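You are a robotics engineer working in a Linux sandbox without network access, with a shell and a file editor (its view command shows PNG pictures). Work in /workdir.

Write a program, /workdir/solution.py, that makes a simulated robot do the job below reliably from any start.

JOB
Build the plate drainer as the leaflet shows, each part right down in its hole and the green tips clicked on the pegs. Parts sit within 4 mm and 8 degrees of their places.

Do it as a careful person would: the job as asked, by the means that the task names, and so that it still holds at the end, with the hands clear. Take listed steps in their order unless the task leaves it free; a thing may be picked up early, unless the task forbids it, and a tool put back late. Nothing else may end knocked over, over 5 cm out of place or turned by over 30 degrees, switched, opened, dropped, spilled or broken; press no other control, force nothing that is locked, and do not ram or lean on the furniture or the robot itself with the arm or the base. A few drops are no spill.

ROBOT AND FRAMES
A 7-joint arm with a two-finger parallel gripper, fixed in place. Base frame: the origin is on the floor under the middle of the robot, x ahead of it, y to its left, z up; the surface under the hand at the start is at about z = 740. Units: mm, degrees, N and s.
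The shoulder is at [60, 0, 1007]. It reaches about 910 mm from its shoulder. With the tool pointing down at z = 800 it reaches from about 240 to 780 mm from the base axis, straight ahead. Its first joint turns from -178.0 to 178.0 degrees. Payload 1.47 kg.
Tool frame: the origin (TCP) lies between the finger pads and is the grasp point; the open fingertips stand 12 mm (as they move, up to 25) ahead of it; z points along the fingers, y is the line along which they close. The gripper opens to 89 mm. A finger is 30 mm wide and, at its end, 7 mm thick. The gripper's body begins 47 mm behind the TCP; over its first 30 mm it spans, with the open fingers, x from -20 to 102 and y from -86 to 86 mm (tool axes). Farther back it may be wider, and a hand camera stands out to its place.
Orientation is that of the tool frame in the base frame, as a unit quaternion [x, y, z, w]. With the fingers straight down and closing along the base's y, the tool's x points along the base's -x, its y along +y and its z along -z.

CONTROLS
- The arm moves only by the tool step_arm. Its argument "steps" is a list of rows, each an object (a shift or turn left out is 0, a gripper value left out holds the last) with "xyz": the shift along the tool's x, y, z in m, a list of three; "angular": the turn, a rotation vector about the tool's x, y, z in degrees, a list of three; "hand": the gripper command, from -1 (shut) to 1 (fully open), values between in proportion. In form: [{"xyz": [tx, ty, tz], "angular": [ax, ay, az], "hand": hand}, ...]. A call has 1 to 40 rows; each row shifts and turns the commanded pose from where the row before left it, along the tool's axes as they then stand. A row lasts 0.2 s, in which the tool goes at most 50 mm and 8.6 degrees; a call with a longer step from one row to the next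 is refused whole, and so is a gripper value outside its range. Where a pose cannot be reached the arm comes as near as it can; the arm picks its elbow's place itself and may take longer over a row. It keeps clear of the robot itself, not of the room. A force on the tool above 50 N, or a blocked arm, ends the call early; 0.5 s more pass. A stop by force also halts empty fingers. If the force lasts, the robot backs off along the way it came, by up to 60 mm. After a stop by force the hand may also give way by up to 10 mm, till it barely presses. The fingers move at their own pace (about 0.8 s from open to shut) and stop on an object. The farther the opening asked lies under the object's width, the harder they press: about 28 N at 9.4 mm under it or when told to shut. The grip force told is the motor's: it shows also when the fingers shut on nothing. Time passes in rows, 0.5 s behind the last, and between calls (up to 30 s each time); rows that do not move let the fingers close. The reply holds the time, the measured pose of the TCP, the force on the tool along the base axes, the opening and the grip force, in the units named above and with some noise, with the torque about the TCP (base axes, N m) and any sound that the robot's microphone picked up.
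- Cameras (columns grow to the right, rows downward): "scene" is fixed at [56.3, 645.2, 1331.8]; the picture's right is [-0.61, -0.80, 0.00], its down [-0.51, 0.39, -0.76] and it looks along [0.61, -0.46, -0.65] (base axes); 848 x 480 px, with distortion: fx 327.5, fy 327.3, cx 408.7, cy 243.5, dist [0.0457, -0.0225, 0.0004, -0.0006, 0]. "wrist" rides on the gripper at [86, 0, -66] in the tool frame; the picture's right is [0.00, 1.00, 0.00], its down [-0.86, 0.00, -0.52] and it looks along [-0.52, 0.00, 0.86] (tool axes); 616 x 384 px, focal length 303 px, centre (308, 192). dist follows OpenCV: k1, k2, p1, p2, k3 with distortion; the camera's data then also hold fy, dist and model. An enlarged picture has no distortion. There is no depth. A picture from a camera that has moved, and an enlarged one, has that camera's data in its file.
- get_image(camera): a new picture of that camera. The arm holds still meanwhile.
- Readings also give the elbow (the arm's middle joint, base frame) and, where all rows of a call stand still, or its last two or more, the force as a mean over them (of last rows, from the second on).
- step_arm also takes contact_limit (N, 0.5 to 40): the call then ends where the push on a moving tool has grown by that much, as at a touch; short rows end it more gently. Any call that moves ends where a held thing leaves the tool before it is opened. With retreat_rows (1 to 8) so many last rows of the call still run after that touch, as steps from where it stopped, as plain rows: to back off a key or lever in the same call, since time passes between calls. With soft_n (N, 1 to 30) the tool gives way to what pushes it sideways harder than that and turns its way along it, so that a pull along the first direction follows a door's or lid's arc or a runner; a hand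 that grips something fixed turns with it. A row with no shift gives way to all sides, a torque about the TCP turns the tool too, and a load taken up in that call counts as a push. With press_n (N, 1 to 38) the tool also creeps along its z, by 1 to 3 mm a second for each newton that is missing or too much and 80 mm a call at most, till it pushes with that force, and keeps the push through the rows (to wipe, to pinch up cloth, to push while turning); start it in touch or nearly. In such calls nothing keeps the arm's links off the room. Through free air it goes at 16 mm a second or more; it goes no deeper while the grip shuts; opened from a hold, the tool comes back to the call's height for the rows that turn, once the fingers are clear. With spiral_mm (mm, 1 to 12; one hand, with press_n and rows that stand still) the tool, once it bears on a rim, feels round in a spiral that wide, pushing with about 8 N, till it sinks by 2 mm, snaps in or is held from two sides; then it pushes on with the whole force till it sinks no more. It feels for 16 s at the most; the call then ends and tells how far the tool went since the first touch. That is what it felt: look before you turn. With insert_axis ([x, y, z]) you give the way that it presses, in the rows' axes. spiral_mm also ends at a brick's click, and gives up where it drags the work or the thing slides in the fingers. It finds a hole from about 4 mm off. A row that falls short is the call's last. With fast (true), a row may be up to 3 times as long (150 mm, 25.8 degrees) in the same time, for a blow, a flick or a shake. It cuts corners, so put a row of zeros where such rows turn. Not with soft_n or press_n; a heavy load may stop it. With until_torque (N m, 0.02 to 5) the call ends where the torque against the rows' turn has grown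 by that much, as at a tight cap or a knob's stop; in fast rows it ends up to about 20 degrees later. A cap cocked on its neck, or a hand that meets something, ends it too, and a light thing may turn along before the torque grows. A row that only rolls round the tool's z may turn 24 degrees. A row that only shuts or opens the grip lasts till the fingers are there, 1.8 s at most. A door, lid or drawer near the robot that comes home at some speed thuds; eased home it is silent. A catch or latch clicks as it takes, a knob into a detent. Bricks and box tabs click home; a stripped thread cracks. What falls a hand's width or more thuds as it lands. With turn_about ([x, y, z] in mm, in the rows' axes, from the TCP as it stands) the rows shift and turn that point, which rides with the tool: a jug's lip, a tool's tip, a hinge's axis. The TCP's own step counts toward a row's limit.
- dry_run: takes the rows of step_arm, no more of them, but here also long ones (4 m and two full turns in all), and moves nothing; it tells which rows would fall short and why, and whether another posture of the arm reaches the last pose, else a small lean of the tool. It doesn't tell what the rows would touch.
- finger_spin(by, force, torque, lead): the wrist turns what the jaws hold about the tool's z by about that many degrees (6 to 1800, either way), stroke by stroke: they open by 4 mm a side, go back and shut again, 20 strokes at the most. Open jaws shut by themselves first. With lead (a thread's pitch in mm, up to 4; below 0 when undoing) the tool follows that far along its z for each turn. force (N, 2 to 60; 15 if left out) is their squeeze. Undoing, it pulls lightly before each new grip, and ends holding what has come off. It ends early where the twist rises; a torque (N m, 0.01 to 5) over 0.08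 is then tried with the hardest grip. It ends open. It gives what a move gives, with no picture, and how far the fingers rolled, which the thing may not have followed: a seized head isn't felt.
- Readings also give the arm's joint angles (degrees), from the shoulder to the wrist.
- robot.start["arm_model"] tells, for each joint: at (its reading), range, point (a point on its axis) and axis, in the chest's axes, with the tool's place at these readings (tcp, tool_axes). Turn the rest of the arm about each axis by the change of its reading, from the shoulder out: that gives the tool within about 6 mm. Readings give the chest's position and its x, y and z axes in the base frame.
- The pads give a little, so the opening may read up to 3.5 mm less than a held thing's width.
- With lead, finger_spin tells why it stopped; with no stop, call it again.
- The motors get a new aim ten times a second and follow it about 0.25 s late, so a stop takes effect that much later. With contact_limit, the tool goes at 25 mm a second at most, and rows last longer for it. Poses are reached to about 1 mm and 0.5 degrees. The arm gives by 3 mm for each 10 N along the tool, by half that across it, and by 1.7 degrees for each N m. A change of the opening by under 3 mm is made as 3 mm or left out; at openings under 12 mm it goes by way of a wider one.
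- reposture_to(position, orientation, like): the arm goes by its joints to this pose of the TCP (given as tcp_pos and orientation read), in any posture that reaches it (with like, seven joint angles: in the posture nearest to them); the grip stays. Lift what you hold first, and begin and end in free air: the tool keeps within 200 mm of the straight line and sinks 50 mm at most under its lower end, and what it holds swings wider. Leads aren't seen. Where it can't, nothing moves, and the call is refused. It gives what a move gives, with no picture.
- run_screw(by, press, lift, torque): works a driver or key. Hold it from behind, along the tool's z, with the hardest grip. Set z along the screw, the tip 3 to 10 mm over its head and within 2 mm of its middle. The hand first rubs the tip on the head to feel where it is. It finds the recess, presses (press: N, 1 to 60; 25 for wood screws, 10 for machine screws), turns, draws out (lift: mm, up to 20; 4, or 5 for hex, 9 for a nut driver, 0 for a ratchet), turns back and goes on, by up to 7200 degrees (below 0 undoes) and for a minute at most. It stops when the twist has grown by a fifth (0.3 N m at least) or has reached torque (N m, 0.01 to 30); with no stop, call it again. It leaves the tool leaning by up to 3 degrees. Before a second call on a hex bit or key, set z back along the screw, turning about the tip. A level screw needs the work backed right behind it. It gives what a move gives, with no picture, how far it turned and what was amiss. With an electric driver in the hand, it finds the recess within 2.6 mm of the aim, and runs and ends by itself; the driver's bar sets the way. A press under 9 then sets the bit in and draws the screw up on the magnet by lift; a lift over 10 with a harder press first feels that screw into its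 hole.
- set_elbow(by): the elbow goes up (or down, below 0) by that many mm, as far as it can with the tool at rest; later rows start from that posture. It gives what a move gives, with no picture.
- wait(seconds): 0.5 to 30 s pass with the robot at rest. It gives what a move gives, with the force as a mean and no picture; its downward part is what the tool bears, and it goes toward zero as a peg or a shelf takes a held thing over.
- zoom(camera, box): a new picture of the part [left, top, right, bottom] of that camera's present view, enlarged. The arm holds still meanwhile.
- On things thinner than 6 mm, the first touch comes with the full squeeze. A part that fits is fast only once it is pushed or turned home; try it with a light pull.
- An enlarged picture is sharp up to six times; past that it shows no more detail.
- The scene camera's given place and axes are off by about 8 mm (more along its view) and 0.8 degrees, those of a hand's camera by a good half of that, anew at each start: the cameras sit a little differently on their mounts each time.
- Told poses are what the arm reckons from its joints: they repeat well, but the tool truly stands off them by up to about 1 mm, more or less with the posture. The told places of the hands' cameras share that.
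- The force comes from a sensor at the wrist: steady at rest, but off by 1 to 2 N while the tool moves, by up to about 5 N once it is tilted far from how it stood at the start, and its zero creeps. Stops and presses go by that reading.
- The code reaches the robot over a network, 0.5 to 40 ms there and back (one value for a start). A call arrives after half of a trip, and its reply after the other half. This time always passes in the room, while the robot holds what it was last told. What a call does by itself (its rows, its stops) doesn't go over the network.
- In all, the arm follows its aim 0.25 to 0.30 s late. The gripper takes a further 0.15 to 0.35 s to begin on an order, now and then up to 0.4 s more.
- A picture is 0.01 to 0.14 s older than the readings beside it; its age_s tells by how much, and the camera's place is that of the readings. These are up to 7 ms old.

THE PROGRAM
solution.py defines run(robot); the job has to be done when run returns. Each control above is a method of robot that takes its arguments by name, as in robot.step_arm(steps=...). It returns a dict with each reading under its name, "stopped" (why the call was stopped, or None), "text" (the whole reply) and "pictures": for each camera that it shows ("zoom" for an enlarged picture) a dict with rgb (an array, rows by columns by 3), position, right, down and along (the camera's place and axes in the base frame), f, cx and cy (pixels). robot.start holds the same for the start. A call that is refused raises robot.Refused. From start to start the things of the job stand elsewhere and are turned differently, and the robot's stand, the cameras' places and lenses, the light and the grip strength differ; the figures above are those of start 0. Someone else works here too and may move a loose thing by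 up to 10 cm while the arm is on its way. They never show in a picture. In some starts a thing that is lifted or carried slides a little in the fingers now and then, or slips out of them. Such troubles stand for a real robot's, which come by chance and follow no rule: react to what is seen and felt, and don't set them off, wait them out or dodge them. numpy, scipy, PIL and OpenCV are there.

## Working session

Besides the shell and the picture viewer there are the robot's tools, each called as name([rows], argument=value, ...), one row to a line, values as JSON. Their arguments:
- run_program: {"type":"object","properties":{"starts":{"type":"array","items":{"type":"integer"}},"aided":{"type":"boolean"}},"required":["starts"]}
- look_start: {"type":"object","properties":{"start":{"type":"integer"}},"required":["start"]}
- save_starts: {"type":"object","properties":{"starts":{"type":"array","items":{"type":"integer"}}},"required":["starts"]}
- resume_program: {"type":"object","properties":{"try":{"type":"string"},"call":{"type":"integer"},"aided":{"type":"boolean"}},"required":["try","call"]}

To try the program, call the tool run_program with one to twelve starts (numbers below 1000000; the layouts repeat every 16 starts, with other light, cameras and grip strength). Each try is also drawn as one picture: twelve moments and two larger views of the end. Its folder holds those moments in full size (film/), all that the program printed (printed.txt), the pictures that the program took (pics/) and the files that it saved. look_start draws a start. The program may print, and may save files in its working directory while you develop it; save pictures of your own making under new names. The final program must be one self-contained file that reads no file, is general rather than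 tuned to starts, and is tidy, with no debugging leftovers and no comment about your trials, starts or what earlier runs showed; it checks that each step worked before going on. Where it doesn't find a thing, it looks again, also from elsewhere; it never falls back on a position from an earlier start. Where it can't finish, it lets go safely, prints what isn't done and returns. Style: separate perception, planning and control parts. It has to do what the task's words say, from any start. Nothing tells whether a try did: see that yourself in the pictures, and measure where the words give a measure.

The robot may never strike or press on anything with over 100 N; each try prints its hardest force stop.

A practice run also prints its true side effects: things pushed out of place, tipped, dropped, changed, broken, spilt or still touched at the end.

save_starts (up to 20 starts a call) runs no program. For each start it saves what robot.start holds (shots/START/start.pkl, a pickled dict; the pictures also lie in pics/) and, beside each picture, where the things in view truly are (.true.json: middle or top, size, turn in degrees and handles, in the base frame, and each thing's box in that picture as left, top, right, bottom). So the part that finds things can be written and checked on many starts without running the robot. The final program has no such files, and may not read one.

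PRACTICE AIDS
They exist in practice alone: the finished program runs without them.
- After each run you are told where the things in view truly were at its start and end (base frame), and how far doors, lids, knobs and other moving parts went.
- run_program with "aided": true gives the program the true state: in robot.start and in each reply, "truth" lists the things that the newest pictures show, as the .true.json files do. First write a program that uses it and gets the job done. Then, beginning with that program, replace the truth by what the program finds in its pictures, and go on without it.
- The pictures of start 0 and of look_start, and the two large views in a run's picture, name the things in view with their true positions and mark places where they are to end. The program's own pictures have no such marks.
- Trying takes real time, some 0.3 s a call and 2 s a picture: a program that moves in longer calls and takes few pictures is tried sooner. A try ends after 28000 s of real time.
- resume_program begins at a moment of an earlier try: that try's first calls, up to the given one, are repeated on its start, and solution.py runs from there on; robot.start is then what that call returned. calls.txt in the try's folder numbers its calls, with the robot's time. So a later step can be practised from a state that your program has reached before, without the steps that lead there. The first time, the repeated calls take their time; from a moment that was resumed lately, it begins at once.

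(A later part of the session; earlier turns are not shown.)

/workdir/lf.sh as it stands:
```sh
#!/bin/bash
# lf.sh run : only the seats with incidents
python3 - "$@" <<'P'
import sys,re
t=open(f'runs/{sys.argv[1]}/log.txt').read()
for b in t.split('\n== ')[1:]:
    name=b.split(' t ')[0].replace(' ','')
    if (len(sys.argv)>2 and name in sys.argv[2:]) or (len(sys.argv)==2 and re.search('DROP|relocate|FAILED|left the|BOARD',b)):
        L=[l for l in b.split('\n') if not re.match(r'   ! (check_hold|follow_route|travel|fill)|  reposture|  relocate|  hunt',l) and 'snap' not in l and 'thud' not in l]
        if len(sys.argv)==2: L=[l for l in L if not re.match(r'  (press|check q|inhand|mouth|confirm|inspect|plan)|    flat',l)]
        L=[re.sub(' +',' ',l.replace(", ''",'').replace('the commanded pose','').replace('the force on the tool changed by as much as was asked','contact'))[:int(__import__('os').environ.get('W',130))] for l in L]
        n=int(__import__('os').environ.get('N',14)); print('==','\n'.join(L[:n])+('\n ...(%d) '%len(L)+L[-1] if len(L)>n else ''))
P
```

```bash
cd /workdir && N=60 ./lf.sh 047_start192 | cut -c1-140; echo; grep -c 'check q' runs/047_start194/log.txt; grep '^==' runs/047_start194/log.txt | cut -c1-60
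```

```text
== hoop 4 t 430.7 # 279
 #287 441.6 ['stopped in row 1: the held thing left the tool; is now the measured one'] [487.9, 570.2, 899.5] [-0.2, 0.4, 0.9] 0.0
 SHORT [-345. -319. 180.] [ 10. -3. -40.] [45.4, 48.0, 10.4, 60.9, -1.7, 63.1, 52.6]
 strays 5 [(0.76, -22, 406, 21, 73), (0.38, -5, 391, 6, 91), (0.29, -10, 393, 24, 113)]
 -> tall hoop [-22. 406. 21.] 73 missing 0 
 strays 5 [(0.68, -47, -596, -37, 91), (0.22, -105, -741, -14, 88, 'X'), (0.22, 5, -815, -47, 92, 'X')]
 -> tall hoop [ -46. -592. -33.] 90 missing 0 

61
== peg 1 t 73.5 # 41
== peg 2 t 104.0 # 62
== peg 3 t 132.9 # 83
== peg 4 t 157.1 # 102
== tip 1 t 180.8 # 121
== tip 2 t 210.0 # 140
== tip 3 t 237.8 # 159
== tip 4 t 264.9 # 178
== hoop 1 t 306.1 # 205
== hoop 2 t 372.4 # 252
== hoop 3 t 404.2 # 273
== hoop 4 t 465.0 # 318
== hoop 5 t 630.6 # 447
== hoop 6 t 658.7 # 468
== hoop 7 t 693.6 # 491
== pot t 734.4 # 512
== insert t 762.4 # 532
```

```bash
cd /workdir && ./lf.sh 047_start190 hoop6 2>/dev/null | head -5; N=200 W=200 ./lf.sh 047_start190 hoop6 | grep -v 'check q' | cut -c1-200; ls runs/047_start190/pics | sed -n '100,220p' | grep png | tr '\n' ' '
```

```text
== hoop 6 t 537.6 # 379
 plan 1.8 lean 25 twist -42 grasp 7 stop None cpu 0.7
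 confirm q 0.87 moved [ 0.85 0.07 -0.14] tilt 0.4
 #389 551.5 ['stopped in row 1: the held thing left the tool; is now the measured one'] [121.0, 566.9, 867.7] [0.2, 0.3, 0.3] 0.0
 SHORT [-265. -182. 212.] [ 24. 6. -42.] [63.3, 15.3, 20.0, 126.1, 3.1, 15.7, 36.4]
== hoop 6 t 537.6 # 379
 plan 1.8 lean 25 twist -42 grasp 7 stop None cpu 0.7
 confirm q 0.87 moved [ 0.85 0.07 -0.14] tilt 0.4
 #389 551.5 ['stopped in row 1: the held thing left the tool; is now the measured one'] [121.0, 566.9, 867.7] [0.2, 0.3, 0.3] 0.0
 SHORT [-265. -182. 212.] [ 24. 6. -42.] [63.3, 15.3, 20.0, 126.1, 3.1, 15.7, 36.4]
 strays 5 [(1.01, -7, 315, -8, 89), (0.5, -4, 318, 9, 102), (0.23, 91, 123, 13, 122, 'X')]
 inspect 0.99 [ -7. 315. -7.] [0.03 1. 0. ] 
 -> low hoop [ -7. 315. -7.] 90 missing 0 
 plan 14.2 lean 15 twist 43 grasp 79 stop [-128. 288. -14.] cpu 14.2
 confirm q 0.97 moved [-0.61 -0.23 0. ] tilt 90.0
 #417 623.3 ['stopped in row 4: the held thing left the tool; is now the measured one'] [62.9, 578.0, 818.0] [0.3, 0.5, -0.1] 0.0
 strays 5 [(1.01, -6, 315, -8, 91), (0.49, -6, 321, 7, 123), (0.28, -13, 342, 26, 167)]
 inspect 1.01 [ -6. 314. -7.] [-0. 1. 0.] 
 -> low hoop [ -6. 314. -7.] 90 missing 0 
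 plan 10.3 lean 30 twist 45 grasp 65 stop None cpu 15.9
 confirm q 0.43 moved [-5.36 -2.83 0. ] tilt 90.0
 ! take Lost('the low hoop was lost')
 strays 5 [(1.01, -6, 315, -8, 91), (0.41, -3, 326, 16, 137), (0.28, 10, 382, -21, 70)]
 inspect 1.01 [ -6. 315. -7.] [-0.01 1. 0. ] 
 -> low hoop [ -6. 315. -7.] 90 missing 0 
 plan 13.4 lean 30 twist 46 grasp 65 stop None cpu 12.2
 confirm q 0.44 moved [1.57 1.72 0. ] tilt 90.0
 ! take Lost('the low hoop was lost')
 strays 5 [(1.01, -7, 315, -8, 90), (0.36, 3, 316, 7, 110), (0.3, -13, 334, 24, 154)]
 inspect 1.00 [ -6. 314. -7.] [-0.01 1. 0. ] 
 -> low hoop [ -6. 314. -7.] 90 missing 0 
 plan 14.5 lean 15 twist 51 grasp 77 stop [-128. 288. -14.] cpu 14.3
 confirm q 0.95 moved [-0.87 2.33 0. ] tilt 90.0
 #486 811.0 ['stopped in row 4: the held thing left the tool; is now the measured one'] [121.7, 636.0, 817.4] [0.3, -0.6, -0.3] 0.0
 strays 5 [(1.0, -4, 316, -8, 91), (0.31, -7, 317, 13, 92), (0.3, 10, 384, -18, 73)]
 inspect 0.99 [ -4. 316. -7.] [0.04 1. 0. ] 
 -> low hoop [ -4. 316. -7.] 90 missing 0 
 plan 14.7 lean 15 twist 48 grasp 77 stop [-128. 288. -14.] cpu 17.6
 confirm q 0.93 moved [-1.16 2.18 0. ] tilt 90.0
 #515 886.5 ['stopped in row 4: the held thing left the tool; is now the measured one'] [123.0, 637.3, 816.8] [0.3, -0.3, -0.1] 0.0
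 strays 5 [(0.96, -2, 315, -9, 89), (0.49, 2, 327, 18, 140), (0.36, 13, 314, -4, 99)]
 inspect 0.96 [ -2. 315. -7.] [0.05 1. 0. ] 
 -> low hoop [ -2. 315. -7.] 90 missing 0 
 plan 14.7 lean 0 twist 42 grasp 95 stop [-128. 288. -14.] cpu 17.6
 confirm q 0.70 moved [-2.05 -0.69 0. ] tilt 90.0
 ! take Lost('the low hoop was lost')
 strays 5 [(0.96, -2, 317, -8, 91), (0.3, 11, 382, -25, 62), (0.3, -8, 332, 20, 145)]
 inspect 0.96 [ -2. 317. -7.] [0.03 1. 0. ] 
 -> low hoop [ -2. 317. -7.] 90 missing 0 
 plan 14.7 lean 0 twist 49 grasp 93 stop [-128. 288. -14.] cpu 13.5
 confirm q 0.89 moved [0.45 0.99 0. ] tilt 90.0
 inhand q 0.77 foot [ 1.5 -1.11 -2.69] rot [-2.1 -2.21 1.3 ] w 7.5
 press 2.5 #576 from [[-49.3, 207.4, -8.3], [7.2, 263.9, -8.1]] to [[-49.3, 207.6, -19.8], [7.2, 264.2, -19.6]] F [0.1, 0.2, 1.4] dt 6.3
 inspect 1.12 [-128. 287. -23.] [-0.68 0.73 0. ] 
 plan 8.0 lean 30 twist 83 grasp 65 stop None cpu 14.7
 confirm q 1.02 moved [-1.86 0.15 0. ] tilt 90.0
 inhand q 0.86 foot [-0.56 1.3 1.23] rot [ 0.44 0.04 -0.56] w 6.0
 inhand q 0.85 foot [-0.11 -0.28 0.14] rot [ 0.01 -0.17 0.05] w 6.0
 mouth q 0.57 [-0.53 0.88 -0.06] tilt 0.0
 press 4 #605 from [[0.3, 0.2, 2.9], [0.3, 0.6, 2.8]] to [[0.1, -0.3, -6.2], [0.1, 0.2, -6.3]] F [-1.1, -0.2, 2.0] dt 4.3
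 press 8 #607 from [[0.1, -0.3, -6.2], [0.1, 0.2, -6.3]] to [[0.4, 0.2, -19.1], [0.4, 0.7, -19.0]] F [-1.7, -0.9, 9.2] dt 5.5
 press 2.6 #609 from [[0.4, 0.2, -19.1], [0.4, 0.7, -19.0]] to [[0.5, 0.0, -19.1], [0.5, 0.3, -18.9]] F [-1.3, -0.7, 5.8] dt 3.9
226_zoom.png 232_zoom.png 243_zoom.png 247_zoom.png 255_zoom.png 265_zoom.png 268_zoom.png 277_zoom.png 287_zoom.png 290_zoom.png 300_zoom.png 303_zoom.png 312_zoom.png 325_zoom.png 328_zoom.png 336_zoom.png 344_zoom.png 358_zoom.png 376_zoom.png 377_wrist.png 388_zoom.png 391_zoom.png 400_zoom.png 403_zoom.png 412_zoom.png 413_wrist.png 423_zoom.png 429_zoom.png 438_wrist.png 440_wrist.png 442_wrist.png 445_wrist.png 447_wrist.png 449_wrist.png 451_wrist.png 453_zoom.png 455_zoom.png 459_zoom.png 467_wrist.png 469_wrist.png 471_wrist.png 473_wrist.png 475_wrist.png 478_wrist.png 480_wrist.png 482_zoom.png 484_zoom.png 488_zoom.png 490_wrist.png 492_wrist.png 494_wrist.png 496_wrist.png 498_wrist.png 500_wrist.png 502_wrist.png 505_zoom.png 507_zoom.png 510_zoom.png 512_wrist.png 514_wrist.png 516_wrist.png 
```

```bash
cd /workdir && cat src/40_planning.py
```

```text
# =============================================================================
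# Planning
# =============================================================================

STAND_OFF = 70.0
LOOK_GAP = 24.0  # how high a part is held over its seat, for the camera to see both
EASY, AWKWARD, LAST_RESORT = 3.0, 7.0, 35.0


class Kinematics:
    """The arm's joints, to tell beforehand which poses it reaches at ease."""

    def __init__(self, start):
        model, chest = start["arm_model"], pose_from(start["chest axes"], start["chest position"])
        self.zero, self.limits = np.array(model["at"]), np.array(model["range"])
        self.points = place(chest, model["point"])
        self.axes = unit(np.array(model["axis"]) @ chest[:3, :3].T)
        self.home = chest @ pose_from(model["tool_axes"], model["tcp"])
        self.shoulder = self.points[0]

    def forward(self, joints):
        """The tool's poses, and the joints' axes and points."""
        moved, axes, points = np.tile(np.eye(4), (len(joints), 1, 1)), [], []
        for axis, point, angles in zip(self.axes, self.points, (joints - self.zero).T):
            axes.append(moved[:, :3, :3] @ axis)
            points.append(place(moved, point))
            moved = moved @ shift(point) @ turn(axis, angles) @ shift(-point)
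        return moved @ self.home, np.stack(axes, 1), np.stack(points, 1)

    def bearing(self, tools):
        return heading(origin(tools) - self.shoulder)

    def twist(self, tools):
        """How far the hand is turned from having its camera outward."""
        return wrap(yaw_and_lean(tools)[0] - self.bearing(tools))

    def solve(self, tools):
        """Joint angles with the elbow up, the strain of each posture (inf: out of reach), and
        balls round the forearm."""
        joints = np.tile([0.0, 10, 0, 100, 0, 80, 0], (len(tools), 1))
        joints[:, 0], joints[:, 6] = self.bearing(tools), -self.twist(tools)
        for step in range(30):
            poses, axes, points = self.forward(joints)
            miss = np.hstack([(origin(tools) - origin(poses)) / 5, turn_of(tools @ inverse(poses))])
            slopes = np.concatenate([np.radians(np.cross(axes, origin(poses)[:, None] - points)) / 5, axes], 2)
            elbow_up = np.eye(7)[2] * (0.01 if step < 20 else 0.0)
            matrix = slopes @ np.swapaxes(slopes, 1, 2) + np.diag(elbow_up + (0.02 if step < 8 else 0.002))
            change = np.linalg.solve(matrix, slopes @ miss[..., None] - (elbow_up * joints)[..., None])[..., 0]
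            joints += change / np.maximum(1, abs(change).max(1, keepdims=True) / 25)
            joints = np.clip(joints, self.limits[:, 0] + 4, self.limits[:, 1] - 4)
            joints[:, 3] = np.clip(joints[:, 3], 34, 168)
        strain = (np.maximum(0, 55 - joints[:, 3]) / 10 + np.maximum(0, joints[:, 3] - 150) / 10
                  + np.maximum(0, abs(joints[:, 6]) - 110) / 25 + np.maximum(0, abs(joints[:, 4]) - 60) / 40
                  + np.maximum(0, 25 - joints[:, 5]) / 25 + abs(joints[:, 2]) / 40)
        strain[length(miss) > 0.3] = np.inf
        forearm = np.stack([points[:, 4] + (points[:, 3] - points[:, 4]) * share for share in (0, 0.2, 0.4)], 1)
        return joints, strain, forearm


def yaw_and_lean(tools):
    """A tool's orientation as a heading with the fingers down, then a lean (a rotation vector)."""
    lean = swing(-Z, axis_z(tools))
    return heading((turn(-lean) @ tools)[..., :3, 0]), lean


def tool_poses(positions, yaws, leans):
    return shift(positions) @ turn(leans) @ turn(Z, yaws) @ DOWN


def straight(start, goal, step=45.0, spin=None):
    """Poses along a straight way, without the first. The hand turns by spin, else the short way."""
    (yaw, lean), (last_yaw, last_lean) = yaw_and_lean(start), yaw_and_lean(goal)
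    spin = wrap(last_yaw - yaw) if spin is None else spin
    way = origin(goal) - origin(start)
    count = int(max(length(way) / step, (abs(spin) + length(last_lean - lean)) / 8.0)) + 1
    shares = np.arange(1, count + 1)[:, None] / count
    return tool_poses(origin(start) + shares * way, yaw + shares[:, 0] * spin, lean + shares * (last_lean - lean))


def looking_at(target, distances, yaws, tilts):
    """Tool poses that have the target in the middle of what the camera sees beyond the fingers."""
    tools = turn(Z, yaws) @ DOWN @ turn(Y, tilts)
    spots = np.asarray(distances, float)[..., None] * unit(np.array([0, -0.16, 1.0]))
    return shift(target - origin(tools @ CAMERA_IN_TOOL @ shift(spots))) @ tools


def box_edges(boxes, step):
    points = []
    for low, high in boxes:
        grid = lattice(*[span(a, b, step) for a, b in zip(low, high)])
        points.append(grid[(np.isclose(grid, low) | np.isclose(grid, high)).sum(1) >= 2])
    return np.vstack(points)


class Slab:
    """A box-shaped obstacle."""

    def __init__(self, pose, low, high):
        self.pose, self.low, self.high = pose, np.array(low, float), np.array(high, float)

    def distance(self, points):
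        return box_distance(place(inverse(self.pose), points), self.low, self.high)

    def top_at(self, points):
        """The height of its top over or under the points; -inf beside it."""
        local = place(inverse(self.pose), points)[..., :2]
        inside = ((local > self.low[:2]) & (local < self.high[:2])).all(-1)
        return np.where(inside, self.pose[2, 3] + self.high[2], -np.inf)

    def seam(self):
        """Balls along the edges on which it stands, where a thin shadow runs."""
        corners = lattice(*zip(self.low[:2], self.high[:2]), self.low[2:])[[0, 1, 3, 2, 0]]
        return balls_along(place(self.pose, corners), 1.5)


class BoardSlab(Slab):
    """The board, with the recess for the pot, into which a small part may fall."""

    def __init__(self, pose):
        super().__init__(pose, (*-BOARD_HALF, -BOARD_THICKNESS), (*BOARD_HALF, 0))

    def within_recess(self, points):
        """How far the points lie inside the recess's wall and over its floor."""
        local = place(inverse(self.pose), points) - (*POT_SEAT, -HOLE_DEPTH)
        return RECESS_RADIUS - length(local[..., :2]), local[..., 2]

    def distance(self, points):
        return np.maximum(super().distance(points), np.minimum(*self.within_recess(points)))

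    def top_at(self, points):
        return super().top_at(points) - HOLE_DEPTH * (self.within_recess(points)[0] > 0)


class Part:
    """One part: where it is, and the seat it has been put in. A stray has fallen or been moved."""

    def __init__(self, kind, pose, stray=False):
        self.kind, self.pose, self.seat = kind, pose, None
        self.stray, self.seen_closely = stray, False

    @property
    def upright(self):
        return axis_z(self.pose)[2] > 0.9

    @property
    def in_holder(self):
        return self.kind in HELD_UPRIGHT and self.upright

    @property
    def middle(self):
        return place(self.pose, self.kind.middle)

    def balls(self):
        return np.column_stack([place(self.pose, self.kind.balls[:, :3]), self.kind.balls[:, 3]])


def balls_of(parts):
    return np.vstack([np.zeros((0, 4))] + [part.balls() for part in parts])


class Room:
    """What is known of the table and the things on it."""

    def __init__(self, kinematics, level):
        self.kinematics = kinematics
        self.board = None
        self.table_level = level
        self.supports, self.fixtures, self.parts = [], [], []
        self.column = Slab(shift(kinematics.shoulder), (-85, -85, -400), (85, 85, 90))

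    def slabs(self):
        table = Slab(np.eye(4), (-3000, -3000, 0), (3000, 3000, self.table_level))
        return [table, self.column] + self.supports + self.fixtures

    def level_at(self, points):
        """The height of what a thing at these places would rest on."""
        return np.max([slab.top_at(points) for slab in self.supports], axis=0, initial=self.table_level)

    def settled(self, kind, pose):
        """The pose raised out of its support, into which a fit may reach a little."""
        balls = Part(kind, pose).balls()
        depths = self.level_at(balls[:, :3]) - balls[:, 2] + balls[:, 3]
        return shift(depths[depths < 7].max(initial=0) * Z) @ pose

    def laid_flat(self, kind, pose):
        """A hoop's pose made flat on its support, if it is nearly so; else None."""
        centres, middle = place(pose, kind.balls[:, :3]), place(pose, kind.middle)
        levels, normal = self.level_at(centres), pose[:3, 1] * np.sign(pose[2, 1])
        level = levels.max()
        if (levels > level - 1).mean() < 0.65 or abs(centres[:, 2] - level - WIRE / 2).max() > 8:
            return None
        return shift((*middle[:2], level + WIRE / 2)) @ turn(swing(normal, Z)) @ shift(-middle) @ pose

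    def spots(self, centre, radius, step):
        """Places round the centre at which a thing may rest; near a step, on both levels."""
        offsets = lattice(span(-radius, radius, step), span(-radius, radius, step), [0])
        spots = centre + offsets[length(offsets) <= radius]
        levels = self.level_at(spots + circle(step + 4, 0, 6)[:, None])
        low, high = (np.column_stack([spots[:, :2], level]) for level in (levels.min(0), levels.max(0)))
        return np.vstack([low, high[high[:, 2] > low[:, 2]]])

    def perches(self):
        """Poses of a tip that hangs cocked on the top of a seated peg."""
        tops = [part.pose @ shift((PEG.height - 4) * Z) for part in self.parts if part.seat and part.kind is PEG]
        near, leans = (-4, 0, 4), span(-45, 45, 15)
        return np.reshape([variants(top, top, near, near, near, leans, leans) for top in tops], (-1, 4, 4))

    def from_edge(self, points):
        """How far the points are from the mat's near side, soon behind which the table ends."""
        return place(inverse(self.supports[0].pose), points)[..., 0] + MAT_HALF[0]

    def roominess(self, spots, but):
        """How far round each spot the ground is level and bare."""
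        balls = self.balls(but)
        gaps = [(length(spots[:, None, :2] - balls[:, :2]) - balls[:, 3]).min(1, initial=np.inf)]
        gaps += [slab.distance(spots + 10 * Z) for slab in self.fixtures]
        gaps += [abs(box_distance(place(inverse(slab.pose), spots)[:, :2], slab.low[:2], slab.high[:2]))
                 for slab in self.supports]
        return np.min(gaps + [self.from_edge(spots)], axis=0)

    def move_board(self, pose):
        """The board has been pushed, and with it all that is seated."""
        for part in self.parts:
            if part.seat:
                part.pose = pose @ inverse(self.board) @ part.pose
        self.board = self.supports[1].pose = pose

    def is_taken(self, kind, pose):
        """Whether a part at this pose would lie in a known one that it could be mistaken for."""
        balls = Part(kind, pose).balls()
        others = balls_of(part for part in self.parts if kind.colour in (None, part.kind.colour))
        gaps = length(balls[:, None, :3] - others[:, :3]) - balls[:, 3:] - others[:, 3]
        return (gaps < -4).any() or (gaps < 3).any(1).mean() > 0.5

    def balls(self, but=None):
        return balls_of(part for part in self.parts if part is not but)

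    def hand_clearance(self, tools, opening, but=None):
        """The least gap between the hand and everything else. All but the pads count 3 mm larger."""
        boxes = np.concatenate([finger_boxes(opening), BODY_BOXES])
        boxes[2:] += np.array([[-3.0], [3.0]])
        points = place(tools, np.vstack([box_edges(boxes[:2], 8.0), box_edges(boxes[2:], 40.0)]))
        gaps = np.min([slab.distance(points).min(-1) for slab in self.slabs()], axis=0)
        balls = self.balls(but)
        balls = balls[length(balls[:, None, :3] - origin(tools)).min(1) < 220]
        if len(balls):
            local = place(inverse(tools), balls[:, :3])
            for low, high in boxes:
                gaps = np.minimum(gaps, (box_distance(local, low, high) - balls[:, 3]).min(-1))
        return gaps

    def ball_clearance(self, centres, radii, but=None):
        """The least gap between each set of balls and everything else."""
        gaps = np.min([(slab.distance(centres) - radii).min(-1) for slab in self.slabs()], axis=0)
        balls = self.balls(but)
        for index, some in enumerate(centres):
            near = balls[length(balls[:, :3] - some.mean(0)) < 150]
            if len(near):
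                gaps[index] = min(gaps[index], ((length(near[:, None, :3] - some) - radii).T - near[:, 3]).min())
        return gaps

    def clearance(self, tools, opening, held, in_tool):
        """The least gap between the hand, with the part that it may hold, and everything else."""
        gaps = self.hand_clearance(tools, opening, held)
        if held:
            centres = place(tools @ in_tool, held.kind.balls[:, :3])
            gaps = np.minimum(gaps, self.ball_clearance(centres, held.kind.balls[:, 3], held))
        return gaps

    def hides(self, point, tools, but):
        """For each tool pose, whether something stands between the camera and the point."""
        sights = point + span(0.1, 0.9, 0.05)[:, None] * (origin(tools @ CAMERA_IN_TOOL) - point)[:, None]
        return self.ball_clearance(sights, 5.0, but) < 0

    def arm_strain(self, tools, but=None):
        """The cost of holding the tool there: inf if it is out of reach or the forearm hits something."""
        _, strain, forearm = self.kinematics.solve(tools)
        strain[self.ball_clearance(forearm, 55.0, but) < 5] = np.inf
        return strain

    def costs(self, ways, opening, but=None, least=0.8):
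        """The cost of each way, given as a few tool poses that must all be free and in reach."""
        costs = np.where((axis_z(ways[:, 0])[:, 2] < 0.1) & (abs(self.kinematics.twist(ways[:, 0])) < 165),
                         0.0, np.inf)
        for stage in range(ways.shape[1]):
            open_ = np.isfinite(costs)
            if open_.any():
                gaps = self.hand_clearance(shift(1.5 * Z) @ ways[open_, stage], opening, but)
                costs[open_] += np.where(gaps < least, np.inf, np.maximum(0, 8 - gaps) / 8)
        open_ = np.isfinite(costs)
        if open_.any():
            strain = self.arm_strain(ways[open_].reshape(-1, 4, 4), but)
            costs[open_] += strain.reshape(-1, ways.shape[1]).max(1)
        return costs

    def way_out(self, tool, opening, held, in_tool):
        """The shift that draws a part out of its holder, or from among what it lies in, so that it can be lifted."""
        if held.in_holder:
            return 30 * axis_z(held.pose)

        def freedom(way):
            path = np.vstack([span(0.1, 1, 0.07)[:, None] * way, way + np.outer(span(6, 90, 6), Z)])
            return min(0.5, self.clearance(shift(path) @ tool, opening, held, in_tool).min()) - length(way[:2]) / 100

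        if freedom(30 * Z) > 0:
            return 30 * Z
        directions = np.vstack([circle(1, 1.5, 8), circle(1, 0.4, 12), np.outer((1, -1), axis_z(held.pose))])
        return max([30 * Z] + [reach * way for way in unit(directions) for reach in (25, 50, 90) if way[2] > -0.1],
                   key=freedom)

    def route(self, start, twist, goal, opening, held=None, in_tool=None):
        """The lowest free way from start to goal, as legs of tool poses; or None."""
        kinematics = self.kinematics
        spin = kinematics.twist(goal) - twist + wrap(kinematics.bearing(goal) - kinematics.bearing(start))

        def raised(pose, level, inward):
            toward = (kinematics.shoulder - origin(pose)) * (1, 1, 0)
            return shift(Z * max(0, level - pose[2, 3]) + unit(toward) * inward * (length(toward) > 550)) @ pose

        at_ends = self.clearance(np.stack([start, goal]), opening, held, in_tool)
        levels = min(start[2, 3], goal[2, 3]) + np.arange(0, 330, 30)
        # Away from the two ends the gap has to widen: briskly, if there is such a way.
        for widening, level, inward in lattice((0.2, 0.02), levels, (0, 90)):
            first, last = raised(start, level, inward), raised(goal, level, inward)
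            poses = np.concatenate([straight(start, first, 12.0), straight(first, last, 20.0, spin),
                                    straight(last, goal, 12.0)])
            ways = length(origin(poses) - origin(np.stack([start, goal]))[:, None])
            slack = 0.5 if widening > 0.1 else np.maximum(0.5, at_ends - 2)
            needed = np.minimum(12, ((at_ends - slack)[:, None] + widening * ways).min(0))
            ahead = (ways[0] > 70) & (abs(kinematics.twist(poses)) < 165)
            if ((self.clearance(poses, opening, held, in_tool) >= needed).all()
                    and np.isfinite(self.arm_strain(np.r_[poses[ahead][::2], [goal]], held)).all()):
                legs = [straight(start, first), straight(first, last, spin=spin), straight(last, goal)]
                return [leg for leg, (a, b) in zip(legs, ((start, first), (first, last), (last, goal)))
                        if not np.allclose(a, b)]
        return None

    def viewpoint(self, tool, target, distance, opening, earlier=(), axis=None):
        """A tool pose from which the camera sees the target: near the present one, but from
        another direction than the earlier ones, and along the axis if there is one."""
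        yaws, tilts, ranges = lattice(np.arange(0, 360, 20), (-30, -15, 0, 15, 30), (distance, distance + 70)).T
        tools = looking_at(target, ranges, yaws, tilts)
        sights = target - origin(tools @ CAMERA_IN_TOOL)
        costs = (self.costs(tools[:, None], opening, least=25.0) + (ranges - distance) / 70
                 + abs(self.kinematics.twist(tools) - self.kinematics.twist(tool)) / 120 + abs(tilts - 5) / 60)
        for eye in earlier:
            costs += np.maximum(0, 35 - angle_between(sights, target - eye)) / 6
        if axis is not None:
            costs += 15 * np.maximum(0, 0.7 - abs(unit(sights) @ axis))
        return tools[costs.argmin()] if np.isfinite(costs.min()) else None


class Plan:
    """How a part is picked up; with a stopover, it is put down there to be taken anew."""

    def __init__(self, cost=np.inf, grasp=None, tool=None):
        self.cost, self.grasp, self.tool, self.stopover = cost, grasp, tool, None


class Planner:
    """Chooses how to hold one part; it shuns the tool poses at which picking up has failed."""

    def __init__(self, room, part, failed=()):
        self.room, self.part, self.failed, self.known = room, part, failed, {}

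    def hold(self, pose, grasp, lift=40.0, least=0.8):
        """The cheapest way to have the part at that pose in this grasp, lift included."""
        key = (pose.tobytes(), grasp)
            room, kind = self.room, self.part.kind
            tools = pose @ kind.spins @ grasp.pose
            ways = np.stack([tools, tools @ shift(-35 * Z), tools @ shift(-STAND_OFF * Z), shift(lift * Z) @ tools], 1)
            costs = room.costs(ways, grasp.opening, self.part, least)
            for tool in self.failed:
                miss = inverse(tool) @ tools
                costs += 3.0 * ((length(origin(miss)) < 12) & (length(turn_of(miss)) < 25))
            for foot in place(pose, kind.feet) + (lift - LOOK_GAP) * Z:
                costs += 1.0 * room.hides(foot, ways[:, 3], self.part)
            if kind is TIP:
                costs += 3.0 * room.hides(place(pose, kind.middle), ways[:, 2], self.part)
            self.known[key] = Plan(costs.min(), grasp, tools[costs.argmin()])

    def carry(self, start, goal, lift=40.0, seating=False):
        """The cheapest grasp that suits both poses."""
        best = Plan()
        for grasp in self.part.kind.grasps:
            cost = grasp.cost + seating * grasp.poor_view
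            if cost < best.cost:
                pick = self.hold(start, grasp)
                if cost + pick.cost < best.cost:
                    cost += pick.cost + self.hold(goal, grasp, lift).cost
                    best = Plan(cost, grasp, pick.tool) if cost < best.cost else best
        return best

    def free_spots(self, roomy):
        """A few places on the mat or beyond its ends: in easy reach, and if possible so many mm clear all round."""
        room, mat = self.room, self.room.supports[0]
        spots = place(mat.pose, lattice(span(-120, 120, 12), span(-600, 600, 12), [0]))
        spots[:, 2] = room.level_at(spots)
        spots = spots[spots[:, 2] < mat.pose[2, 3] + 1]
        reach = length((spots - room.kinematics.shoulder)[:, :2])
        costs = (abs(reach - 500) / 100 + length(spots - self.part.middle) / 600
                 + np.maximum(0, roomy - room.roominess(spots, self.part)) / 10)
        for _ in range(5):
            spot = spots[costs.argmin()]
            costs[length(spots - spot) < 110] = np.inf
            yield spot

    def resting_on(self, spot, poses):
        """The poses, shifted to rest with their lowest point on the spot, as far as it has room for them."""
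        kind = self.part.kind
        for pose in poses:
            lowest = (place(pose, kind.balls[:, :3])[:, 2] - kind.balls[:, 3]).min()
            pose = shift(spot - (*place(pose, kind.middle)[:2], lowest)) @ pose
            if (self.room.roominess(place(pose, kind.balls[:, :3]), self.part) > kind.balls[:, 3] + 3).all():
                yield pose

    def asides(self, pose):
        """Poses on free spots for a part that hangs at that pose, and may topple when it is let go."""
        for spot in self.free_spots(self.part.kind.height):
            yield from self.resting_on(spot, turn(Z, (0, 60, -60, 120, -120)) @ pose)

    def plan(self, home, lift):
        part, kind = self.part, self.part.kind
        best = self.carry(part.pose, home, lift, seating=True)
        stances = [kind.standing] * (kind not in HELD_UPRIGHT) + list(turn(Z, np.arange(0, 360, 45)) @ kind.lying)
        for index, spot in enumerate(self.free_spots(kind.size + 5)):
            if best.cost < (2.5 if index else 1) * AWKWARD:
                break
            for stopover in self.resting_on(spot, stances):
                cost = self.carry(stopover, home, lift, seating=True).cost
                if cost < best.cost - AWKWARD / 2:
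                    # Fingers that reach under a thin part have to let go of it a little above the mat.
                    stopover = shift((0, 0, 0 if kind.round else 9)) @ stopover
                    first = self.carry(part.pose, stopover)
                    if cost + first.cost < best.cost:
                        best, first.stopover = first, stopover
                        best.cost += cost
        # Wherever it topples from a free spot, it will be easier to take than here.
        for stopover in self.asides(part.pose) if best.grasp is None else ():
            best = self.carry(part.pose, stopover)
            if best.grasp:
                best.stopover, best.cost = stopover, best.cost + LAST_RESORT
                break
        return best

    def drag(self):
        """A tool pose that has the shut fingertips on the part, just past a high point of it, and the shift
        that draws it farthest toward the arm; or None."""
        room, balls = self.room, self.part.balls()
        inward = unit((room.kinematics.shoulder - self.part.middle) * (1, 1, 0))
        yaws, tilts = lattice((-25, 0, 25), (15, 30, 45, 58)).T
        hands = turn(Z, heading(-inward) + yaws) @ DOWN @ turn(Y, tilts) @ shift((PAD_HALF, 0, -fingertip(0.0)))
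        tops = balls[:, :3] + np.outer(balls[:, 3], Z) - 5 * inward
        tools = (shift(tops)[:, None] @ hands).reshape(-1, 4, 4)
        costs = room.costs(shift(np.outer((4, LOOK_GAP), Z)) @ tools[:, None], 0.0)
        costs += np.repeat(length((tops - self.part.middle)[:, :2]) / 8 - tops[:, 2], len(hands))
        ways = np.outer((90, 60, 30), inward) @ np.swapaxes(turn(Z, span(-60, 60, 15))[:, :3, :3], 1, 2)
        best = np.argsort(costs)[:8]
        for way in sorted(ways.reshape(-1, 3), key=lambda way: -way @ inward):
            path = shift(span(0.2, 1, 0.1)[:, None] * way + 4 * Z)
            centres = place(path, balls[:, :3])
            if room.from_edge(centres).min() > 40 and room.ball_clearance(centres, balls[:, 3], self.part).min() > 0:
                for tool in tools[best[np.isfinite(costs[best])]]:
                    if room.hand_clearance(path @ tool, 0.0, self.part).min() > 1:
                        return tool, way
        return None
```

```bash
cd /workdir && cat src/20_kit.py
```

```text
# =============================================================================
# The kit and the hand: sizes and shapes
# =============================================================================

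TABLE_GUESS = 740.0
BOARD_HALF = np.array([105.0, 170.0])
BOARD_THICKNESS = 26.0
# The part of the table round the board in which the hand may work; walls stand beyond.
WORK_LOW, WORK_HIGH = np.array([-260.0, -720.0]), np.array([500.0, 720.0])
MAT_HALF = np.array([165.0, 440.0])
MAT_THICKNESS = 10.0
HOLE_DEPTH, RECESS_RADIUS = 18.5, 29.3
HOOP_HALF, WIRE = 40.0, 6.0
HOLDER_HEIGHT = 16.0
RACK_PITCH, RACK_HALF = 33.0, np.array([57.0, 116.0])
LEAFLET_HALF, LEAFLET_HEIGHT, LEAFLET_SLOPE = 210.0, 297.0, 60.0

# Seats in the board's frame: origin amid its top, x toward the peg row, y away from the recess.
PEG_SEATS = [(68.0, y) for y in (-120.0, -40.0, 40.0, 120.0)]
HOOP_SEATS = [(-40.0, 145.0 - 30.0 * i) for i in range(7)]
POT_SEAT = (-40.0, -115.0)
HOOP_HOLES = [(x + side * HOOP_HALF, y) for x, y in HOOP_SEATS for side in (-1, 1)]
HOLES = np.array([(x, y, 0.0) for x, y in HOOP_HOLES + PEG_SEATS])

DOWN = turn(X, 180.0)
CAMERA_IN_TOOL = pose_from([(0, 1, 0), (-0.856, 0, -0.517), (-0.517, 0, 0.856)], (86.5, 0, -66.7))
FIELD_OF_VIEW = np.array([0.95, 0.6])  # tangents, across and down the picture
WIDEST = 88.8
PAD_HALF = 15.0


def fingertip(opening):
    """How far the fingertips stand ahead of the TCP; the fingers swing on 55 mm links."""
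    return np.sqrt(55.0 ** 2 - (opening / 2 - 8.2) ** 2) - 29.4


def finger_boxes(opening):
    """Pads first, then the bars and links behind them, as (low, high) corners in the tool frame."""
    gap, tip = opening / 2, fingertip(opening)
    boxes = []
    for half, inner, outer, back, front in ((PAD_HALF, gap, gap + 7, 42, 0), (9, gap + 7, gap + 14.5, 40, 11),
                                            (15, gap, gap + 18, 58, 36), (15, gap, gap + 35, 66, 52),
                                            (12, 0, gap + 55, 105, 62)):
        boxes += [((-half, inner, tip - back), (half, outer, tip - front)),
                  ((-half, -outer, tip - back), (half, -inner, tip - front))]
    return np.array(boxes, float)


BODY_BOXES = np.array([((-27, -58, -100), (27, 58, -47)), ((-40, -58, -170), (40, 58, -100)),
                       ((66, -16, -90), (108, 16, -46)), ((30, -8, -145), (85, 8, -75)),
                       ((-68, -25, -160), (-35, 25, -90)), ((-50, -50, -290), (50, 50, -170))], float)


class Grasp:
    """A way to hold a part: the tool's pose in the part's frame, the width held and the opening
    with which the fingers come and go. The pads bear about a point on a rod of the part. To its
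    cost comes that of a poor view when the part is to be seated."""

    def __init__(self, pose, width, opening, cost=0.0, point=NOWHERE, rod=Z, poor_view=0.0):
        self.pose, self.width, self.opening, self.cost = pose, width, opening, cost
        self.point, self.rod, self.poor_view = point, rod, poor_view

    def narrowed(self):
        narrow = copy(self)
        narrow.opening, narrow.cost = self.width + 6, self.cost + 4
        return narrow


def end_grasps(level, width, opening, sideways=(0,), cost=0.0):
    """Hold something round along z from above, with the fingertips down to level."""
    return [Grasp(shift(level * Z) @ DOWN @ turn(Y, tilt) @ shift((aside, 0, -fingertip(width))), width, opening,
                  cost + abs(tilt) / 30 + abs(aside) / 10, (level + 10) * Z)
            for tilt, aside in lattice((0, -15, 15, -30, 30), sideways)]


def side_grasps(level, width, opening, depth, cost=0.0, tilts=(45, 60, 75, 90, 105, 120, 135, 150)):
    """Hold something round along z about level, the pads' leading corner depth past its axis.
    The tool is tilted from the z axis, with its camera to either side."""
    grasps = []
    for tilt, flip in lattice(tilts, (0, 180)):
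        sin, cos = np.sin(np.radians(tilt)), np.cos(np.radians(tilt))
        # The axis crosses the pad from its leading side edge to its end, or to its other side edge.
        start = depth * cos / sin
        end = -np.copysign(min(depth * sin / max(abs(cos), 1e-6), 2 * PAD_HALF / sin - abs(start)), cos)
        corner = np.array([-depth, 0, level - (start + end) / 2])
        pad_end = corner + np.copysign(PAD_HALF, cos) * np.array([cos, 0, -sin])
        pose = shift(pad_end) @ DOWN @ turn(Y, -tilt) @ turn(Z, flip) @ shift((0, 0, -fingertip(width)))
        grasps.append(Grasp(pose, width, opening, cost + tilt / 30, level * Z))
    return grasps


def hoop_grasps(height, wire):
    """By the bar, best rolled so that the camera sees both feet; else by a leg, best with the camera looking
    down along it. A flat hoop has to be taken with the very ends of the fingers."""
    grasps, bar, shallow = [], (height - wire / 2) * Z, wire / 2 - 0.8
    for roll, cost in ((10, 2.5), (20, 0.0), (32, 0.5), (45, 1.2), (60, 5.0), (90, 7.0), (120, 7.0), (150, 7.0)):
        for side, pitch in lattice((-1, 1), (-30, -15, 0, 15, 30) if roll < 50 else (-25, 0, 25)):
            pose = shift(bar) @ DOWN @ turn(X, side * roll) @ turn(Y, pitch) @ shift((9.0 - fingertip(wire)) * Z)
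            grasps.append(Grasp(pose, wire, wire + 12, cost + abs(pitch) / 20, bar, X))
    rods = [(pose_from([Y, Z, X], bar), 0.0, shallow, 6.0)]
    for level, depth, cost in ((height - 30, shallow, 3.0), (height - 35, 8.0, 2.5), (16, 8.0, 5.0)):
        rods += [(shift(side * HOOP_HALF * X) @ turn(Z, 90.0), level, depth, cost) for side in (-1, 1)]
    for rod, level, depth, cost in rods:
        for grasp in side_grasps(level, wire, wire + 14, depth, cost):
            pose, point = rod @ grasp.pose, place(rod, grasp.point)
            flat_sight = np.clip((angle_between(origin(pose @ CAMERA_IN_TOOL), Z) - 50) / 3, 0, 6)
            grasps.append(Grasp(pose, wire, grasp.opening, grasp.cost, point, axis_z(rod), flat_sight))
    return grasps


def balls_along(corners, radius):
    points = along(corners, radius * 1.5)[0]
    return np.column_stack([points, np.full(len(points), radius)])


def balls_round(radius, height, size):
    points = circle(radius - size, height, int(4 * radius / size))
    return np.column_stack([points, np.full(len(points), size)])


class Bore:
    """The hollow at one end of a part. Within the inner radius it gets darker than at the outer, by over the gloom."""

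    def __init__(self, end, inner, outer, gloom):
        self.end, self.inner, self.outer, self.gloom = end, inner, outer, gloom


class Kind:
    """A kind of thing. A part's frame has z up and its origin under the part as it stands.

    Its outline is for seeing it and its balls for keeping clear of it. The marks are heights on
    its axis at which it has its colour; its stances are the ways it can rest on a level top. Its
    shank holds points along a straight stretch of it, which runs along z. A part of wire also has
    a centre line and a finish. For tight places, each grasp is also there with a narrow opening.
    """

    def __init__(self, name, outline, height=0.0, balls=None, grasps=(), lying=None, colour=None, marks=(),
                 spins=np.arange(0, 360, 15), feet=((0, 0, 0),), shank=(), bore=None, wire=None, finish=None):
        self.name, self.outline, self.height, self.balls = name, outline, height, balls
        self.colour, self.marks, self.bore = colour, np.outer(marks, Z), bore
        self.spins, self.feet = turn(Z, spins), np.array(feet, float)
        self.round, self.shank = len(spins) > 2, np.reshape(shank, (-1, 3))
        self.rough, self.wire, self.finish = outline.thinned(90), wire, finish
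        self.middle = np.array([0, 0, height / 2])
        self.size = length(outline.point - self.middle).max()
        self.standing, self.inverted = np.eye(4), shift(height * Z) @ DOWN
        self.lying = None if lying is None else lying @ shift(-self.middle)
        grasps = list(filter(self.fits_hand, grasps))
        for grasp in grasps:
            grasp.poor_view += 0.0 if self.shows_feet(grasp) else 8.0
        self.grasps = sorted(grasps + [grasp.narrowed() for grasp in grasps], key=lambda grasp: grasp.cost)

    def shows_feet(self, grasp):
        local = place(inverse(grasp.pose @ CAMERA_IN_TOOL), self.feet)
        return (abs(local[:, :2]) < FIELD_OF_VIEW * local[:, 2:]).all()

    def fits_hand(self, grasp):
        centres = place(inverse(grasp.pose), self.balls[:, :3])
        return all((box_distance(centres, low, high) > self.balls[:, 3] + margin).all()
                   for boxes, margin in ((BODY_BOXES, 4.0), (finger_boxes(grasp.width), -0.8))
                   for low, high in boxes)


def make_peg(radius=5.0, height=115.0):
    outline = (Outline.rod([(0, 0, 3), (0, 0, height - 3)], radius, 3.0)
               + Outline.rim(radius - 0.3, height, Z, 24, 2.0) + Outline.rim(radius - 0.3, 0, -Z, 24, 2.0))
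    grasps = end_grasps(height - 28, 2 * radius, 28.0)
    for level, cost in ((height - 25, 0.0), (height / 2, 3.0), (height - 9, 5.0)):
        grasps += side_grasps(level, 2 * radius, 28.0, radius - 1.0, cost)
    return Kind("peg", outline, height, balls_along([(0, 0, 1), (0, 0, height - 1)], radius), grasps,
                shift((0, 0, radius)) @ turn(Y, 90.0), "brown", (35, 70, 105),
                shank=lattice([0], [0], span(15, height / 2, 5)))


def make_tip(radius=9.5, height=21.8, rounding=5.5):
    outline = (Outline.rod([(0, 0, 1), (0, 0, height - rounding)], radius, 1.5)
               + Outline.rim(radius, height, Z, 32, rounding) + Outline.rim(radius, 0, -Z, 32, 1.0))
    balls = np.vstack([[(0, 0, height - radius, radius)], balls_round(radius, 2.5, 2.5)])
    grasps = side_grasps(9.0, 2 * radius, 36.0, radius - 2.0)
    for level, cost in ((5.0, 0.0), (11.5, 3.0)):
        grasps += end_grasps(level, 2 * radius, 36.0, (0, -7, 7, -11, 11), cost)
    for level in (-5.0, 2.0, 16.0, 22.0):
        grasps += side_grasps(level, 2 * radius, 36.0, radius - 2.0, 4.0, tilts=[90])
    return Kind("tip", outline, height, balls, grasps, shift((0, 0, radius)) @ turn(Y, 90.0), "green", (6, 15),
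                bore=Bore(0.0, 2.0, 7.5, 0.4))


def make_hoop(name, height, finish, radius=WIRE / 2, bend=16.5, taper=4.0):
    quarter = np.radians(np.linspace(0, 90, 7))
    corner = np.column_stack([HOOP_HALF - bend + bend * np.cos(quarter), 0 * quarter,
                              height - radius - bend + bend * np.sin(quarter)])
    half = np.vstack([[(HOOP_HALF, 0, taper - 1)], corner])
    wire = np.vstack([half, half[::-1] * (-1, 1, 1)])
    outline, feet = Outline.rod(wire, radius, 3.0), [(-HOOP_HALF, 0, 0), (HOOP_HALF, 0, 0)]
    point = Outline.rim(radius, taper, -Z, 16, bend=(0, 21)) + Outline.rim(radius / 2, 0, -Z, 12, bend=(21, 90))
    for foot in feet:
        outline += point.moved(shift(foot))
    return Kind(name, outline, height, balls_along(wire, radius), hoop_grasps(height, 2 * radius),
                shift((0, 0, radius)) @ turn(X, 90.0), spins=(0, 180), feet=feet,
                shank=lattice([HOOP_HALF], [0], span(10, height - 28, 6)), wire=Outline.of(*along(wire, 4.0)),
                finish=finish)


def make_pot(radius=29.0, height=95.0, wall=3.0):
    outline = (Outline.rod([(0, 0, 3), (0, 0, height)], radius, 4.0) + Outline.rim(radius, 0, -Z, 40, 2.5)
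               + Outline.rim(radius, height, Z, 40) + Outline.ring(radius - wall, height, Z, 32))
    balls = [balls_round(radius, level, 3.0) for level in (3.0, height - 3)]
    balls += [balls_round(radius, level, 5.0) for level in span(14, height - 14, 12)]
    grasps = (end_grasps(height - 32, 2 * radius, 82.0) + side_grasps(height - 25, 2 * radius, 82.0, 14.0)
              + side_grasps(28.0, 2 * radius, 82.0, 14.0, cost=2.0))
    return Kind("pot", outline, height, np.vstack(balls), grasps, shift((0, 0, radius)) @ turn(Y, 90.0),
                bore=Bore(height, radius - wall - 5, radius - wall / 2, 0.22))


def make_insert(radius=24.5, height=118.0, stem=3.5, knob=8.0, neck=98.0, disc=3.0):
    outline = (Outline.rim(radius, 0, -Z, 40) + Outline.rim(radius, disc, Z, 40)
               + Outline.rod([(0, 0, 25), (0, 0, neck - 5)], stem, 4.0) + Outline.rim(knob, neck, -Z, 20, 2.0)
               + Outline.rod([(0, 0, neck + 2), (0, 0, height - 3)], knob, 3.0)
               + Outline.rim(knob, height, Z, 20, 3.0))
    balls = np.vstack([balls_round(radius, 3.0, 3.0), balls_along([(0, 0, 3), (0, 0, neck)], stem),
                       [(0, 0, neck + knob, knob), (0, 0, height - knob, knob)]])
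    grasps = side_grasps(height - 10, 2 * knob, 40.0, knob - 2.0) + side_grasps(50.0, 2 * stem, 32.0, 9.0, cost=2.0)
    # From the side, the fingers would hide the pot's mouth and come very near its rim.
    for grasp in grasps:
        grasp.poor_view = 14.0
    grasps += end_grasps(neck + 2, 2 * knob, 40.0)
    droop = np.degrees(np.arcsin((radius - knob) / (height - 5)))
    return Kind("insert", outline, height, balls, grasps,
                shift((0, 0, (radius + knob) / 2 - 0.3)) @ turn(Y, 90.0 + droop), "green", (2, height - 10),
                shank=lattice([0], [0], span(20, neck - 10, 6)))


def make_board():
    outline = Outline.rectangle(-BOARD_HALF, BOARD_HALF, 12.0) + Outline.ring(RECESS_RADIUS, 0, Z, 24, POT_SEAT)
    for centres, radius in ((HOOP_HOLES, 3.6), (PEG_SEATS, 5.4)):
        for centre in centres:
            outline += Outline.ring(radius, 0, Z, 10, centre)
    return Kind("board", outline)


PEG, TIP, POT, INSERT = make_peg(), make_tip(), make_pot(), make_insert()
TALL_HOOP, LOW_HOOP = make_hoop("tall hoop", 108.0, "shiny"), make_hoop("low hoop", 76.0, "black")
KIT = {PEG: 4, INSERT: 1, POT: 1, TIP: 4, TALL_HOOP: 4, LOW_HOOP: 3}
HELD_UPRIGHT = (PEG, TALL_HOOP, LOW_HOOP)
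BOARD = make_board()
MAT = Kind("mat", Outline.rectangle(-MAT_HALF, MAT_HALF, 20.0))
LEAFLET = Kind("leaflet", Outline.rectangle((-LEAFLET_HALF, 0), (LEAFLET_HALF, LEAFLET_HEIGHT), 15.0))


class Seat:
    """A place for a part. Its mouth lies on the board or on the part in the host seat, and the
    part goes in by depth."""

    def __init__(self, name, kind, mouth, depth=HOLE_DEPTH, host=None):
        self.name, self.kind, self.mouth, self.depth, self.host = name, kind, mouth, depth, host
        self.part = None


def leaflet_steps():
    """The seats, in the leaflet's order."""
    pegs = [Seat(f"peg {i + 1}", PEG, (*spot, 0)) for i, spot in enumerate(PEG_SEATS[::-1])]
    tips = [Seat(f"tip {i + 1}", TIP, (0, 0, PEG.height), 12.5, peg) for i, peg in enumerate(pegs)]
    hoops = [Seat(f"hoop {i + 1}", TALL_HOOP if i < 4 else LOW_HOOP, (*spot, 0)) for i, spot in enumerate(HOOP_SEATS)]
    pot = Seat("pot", POT, (*POT_SEAT, 0))
    return pegs + tips + hoops + [pot, Seat("insert", INSERT, (0, 0, POT.height), 89.0, pot)]
```

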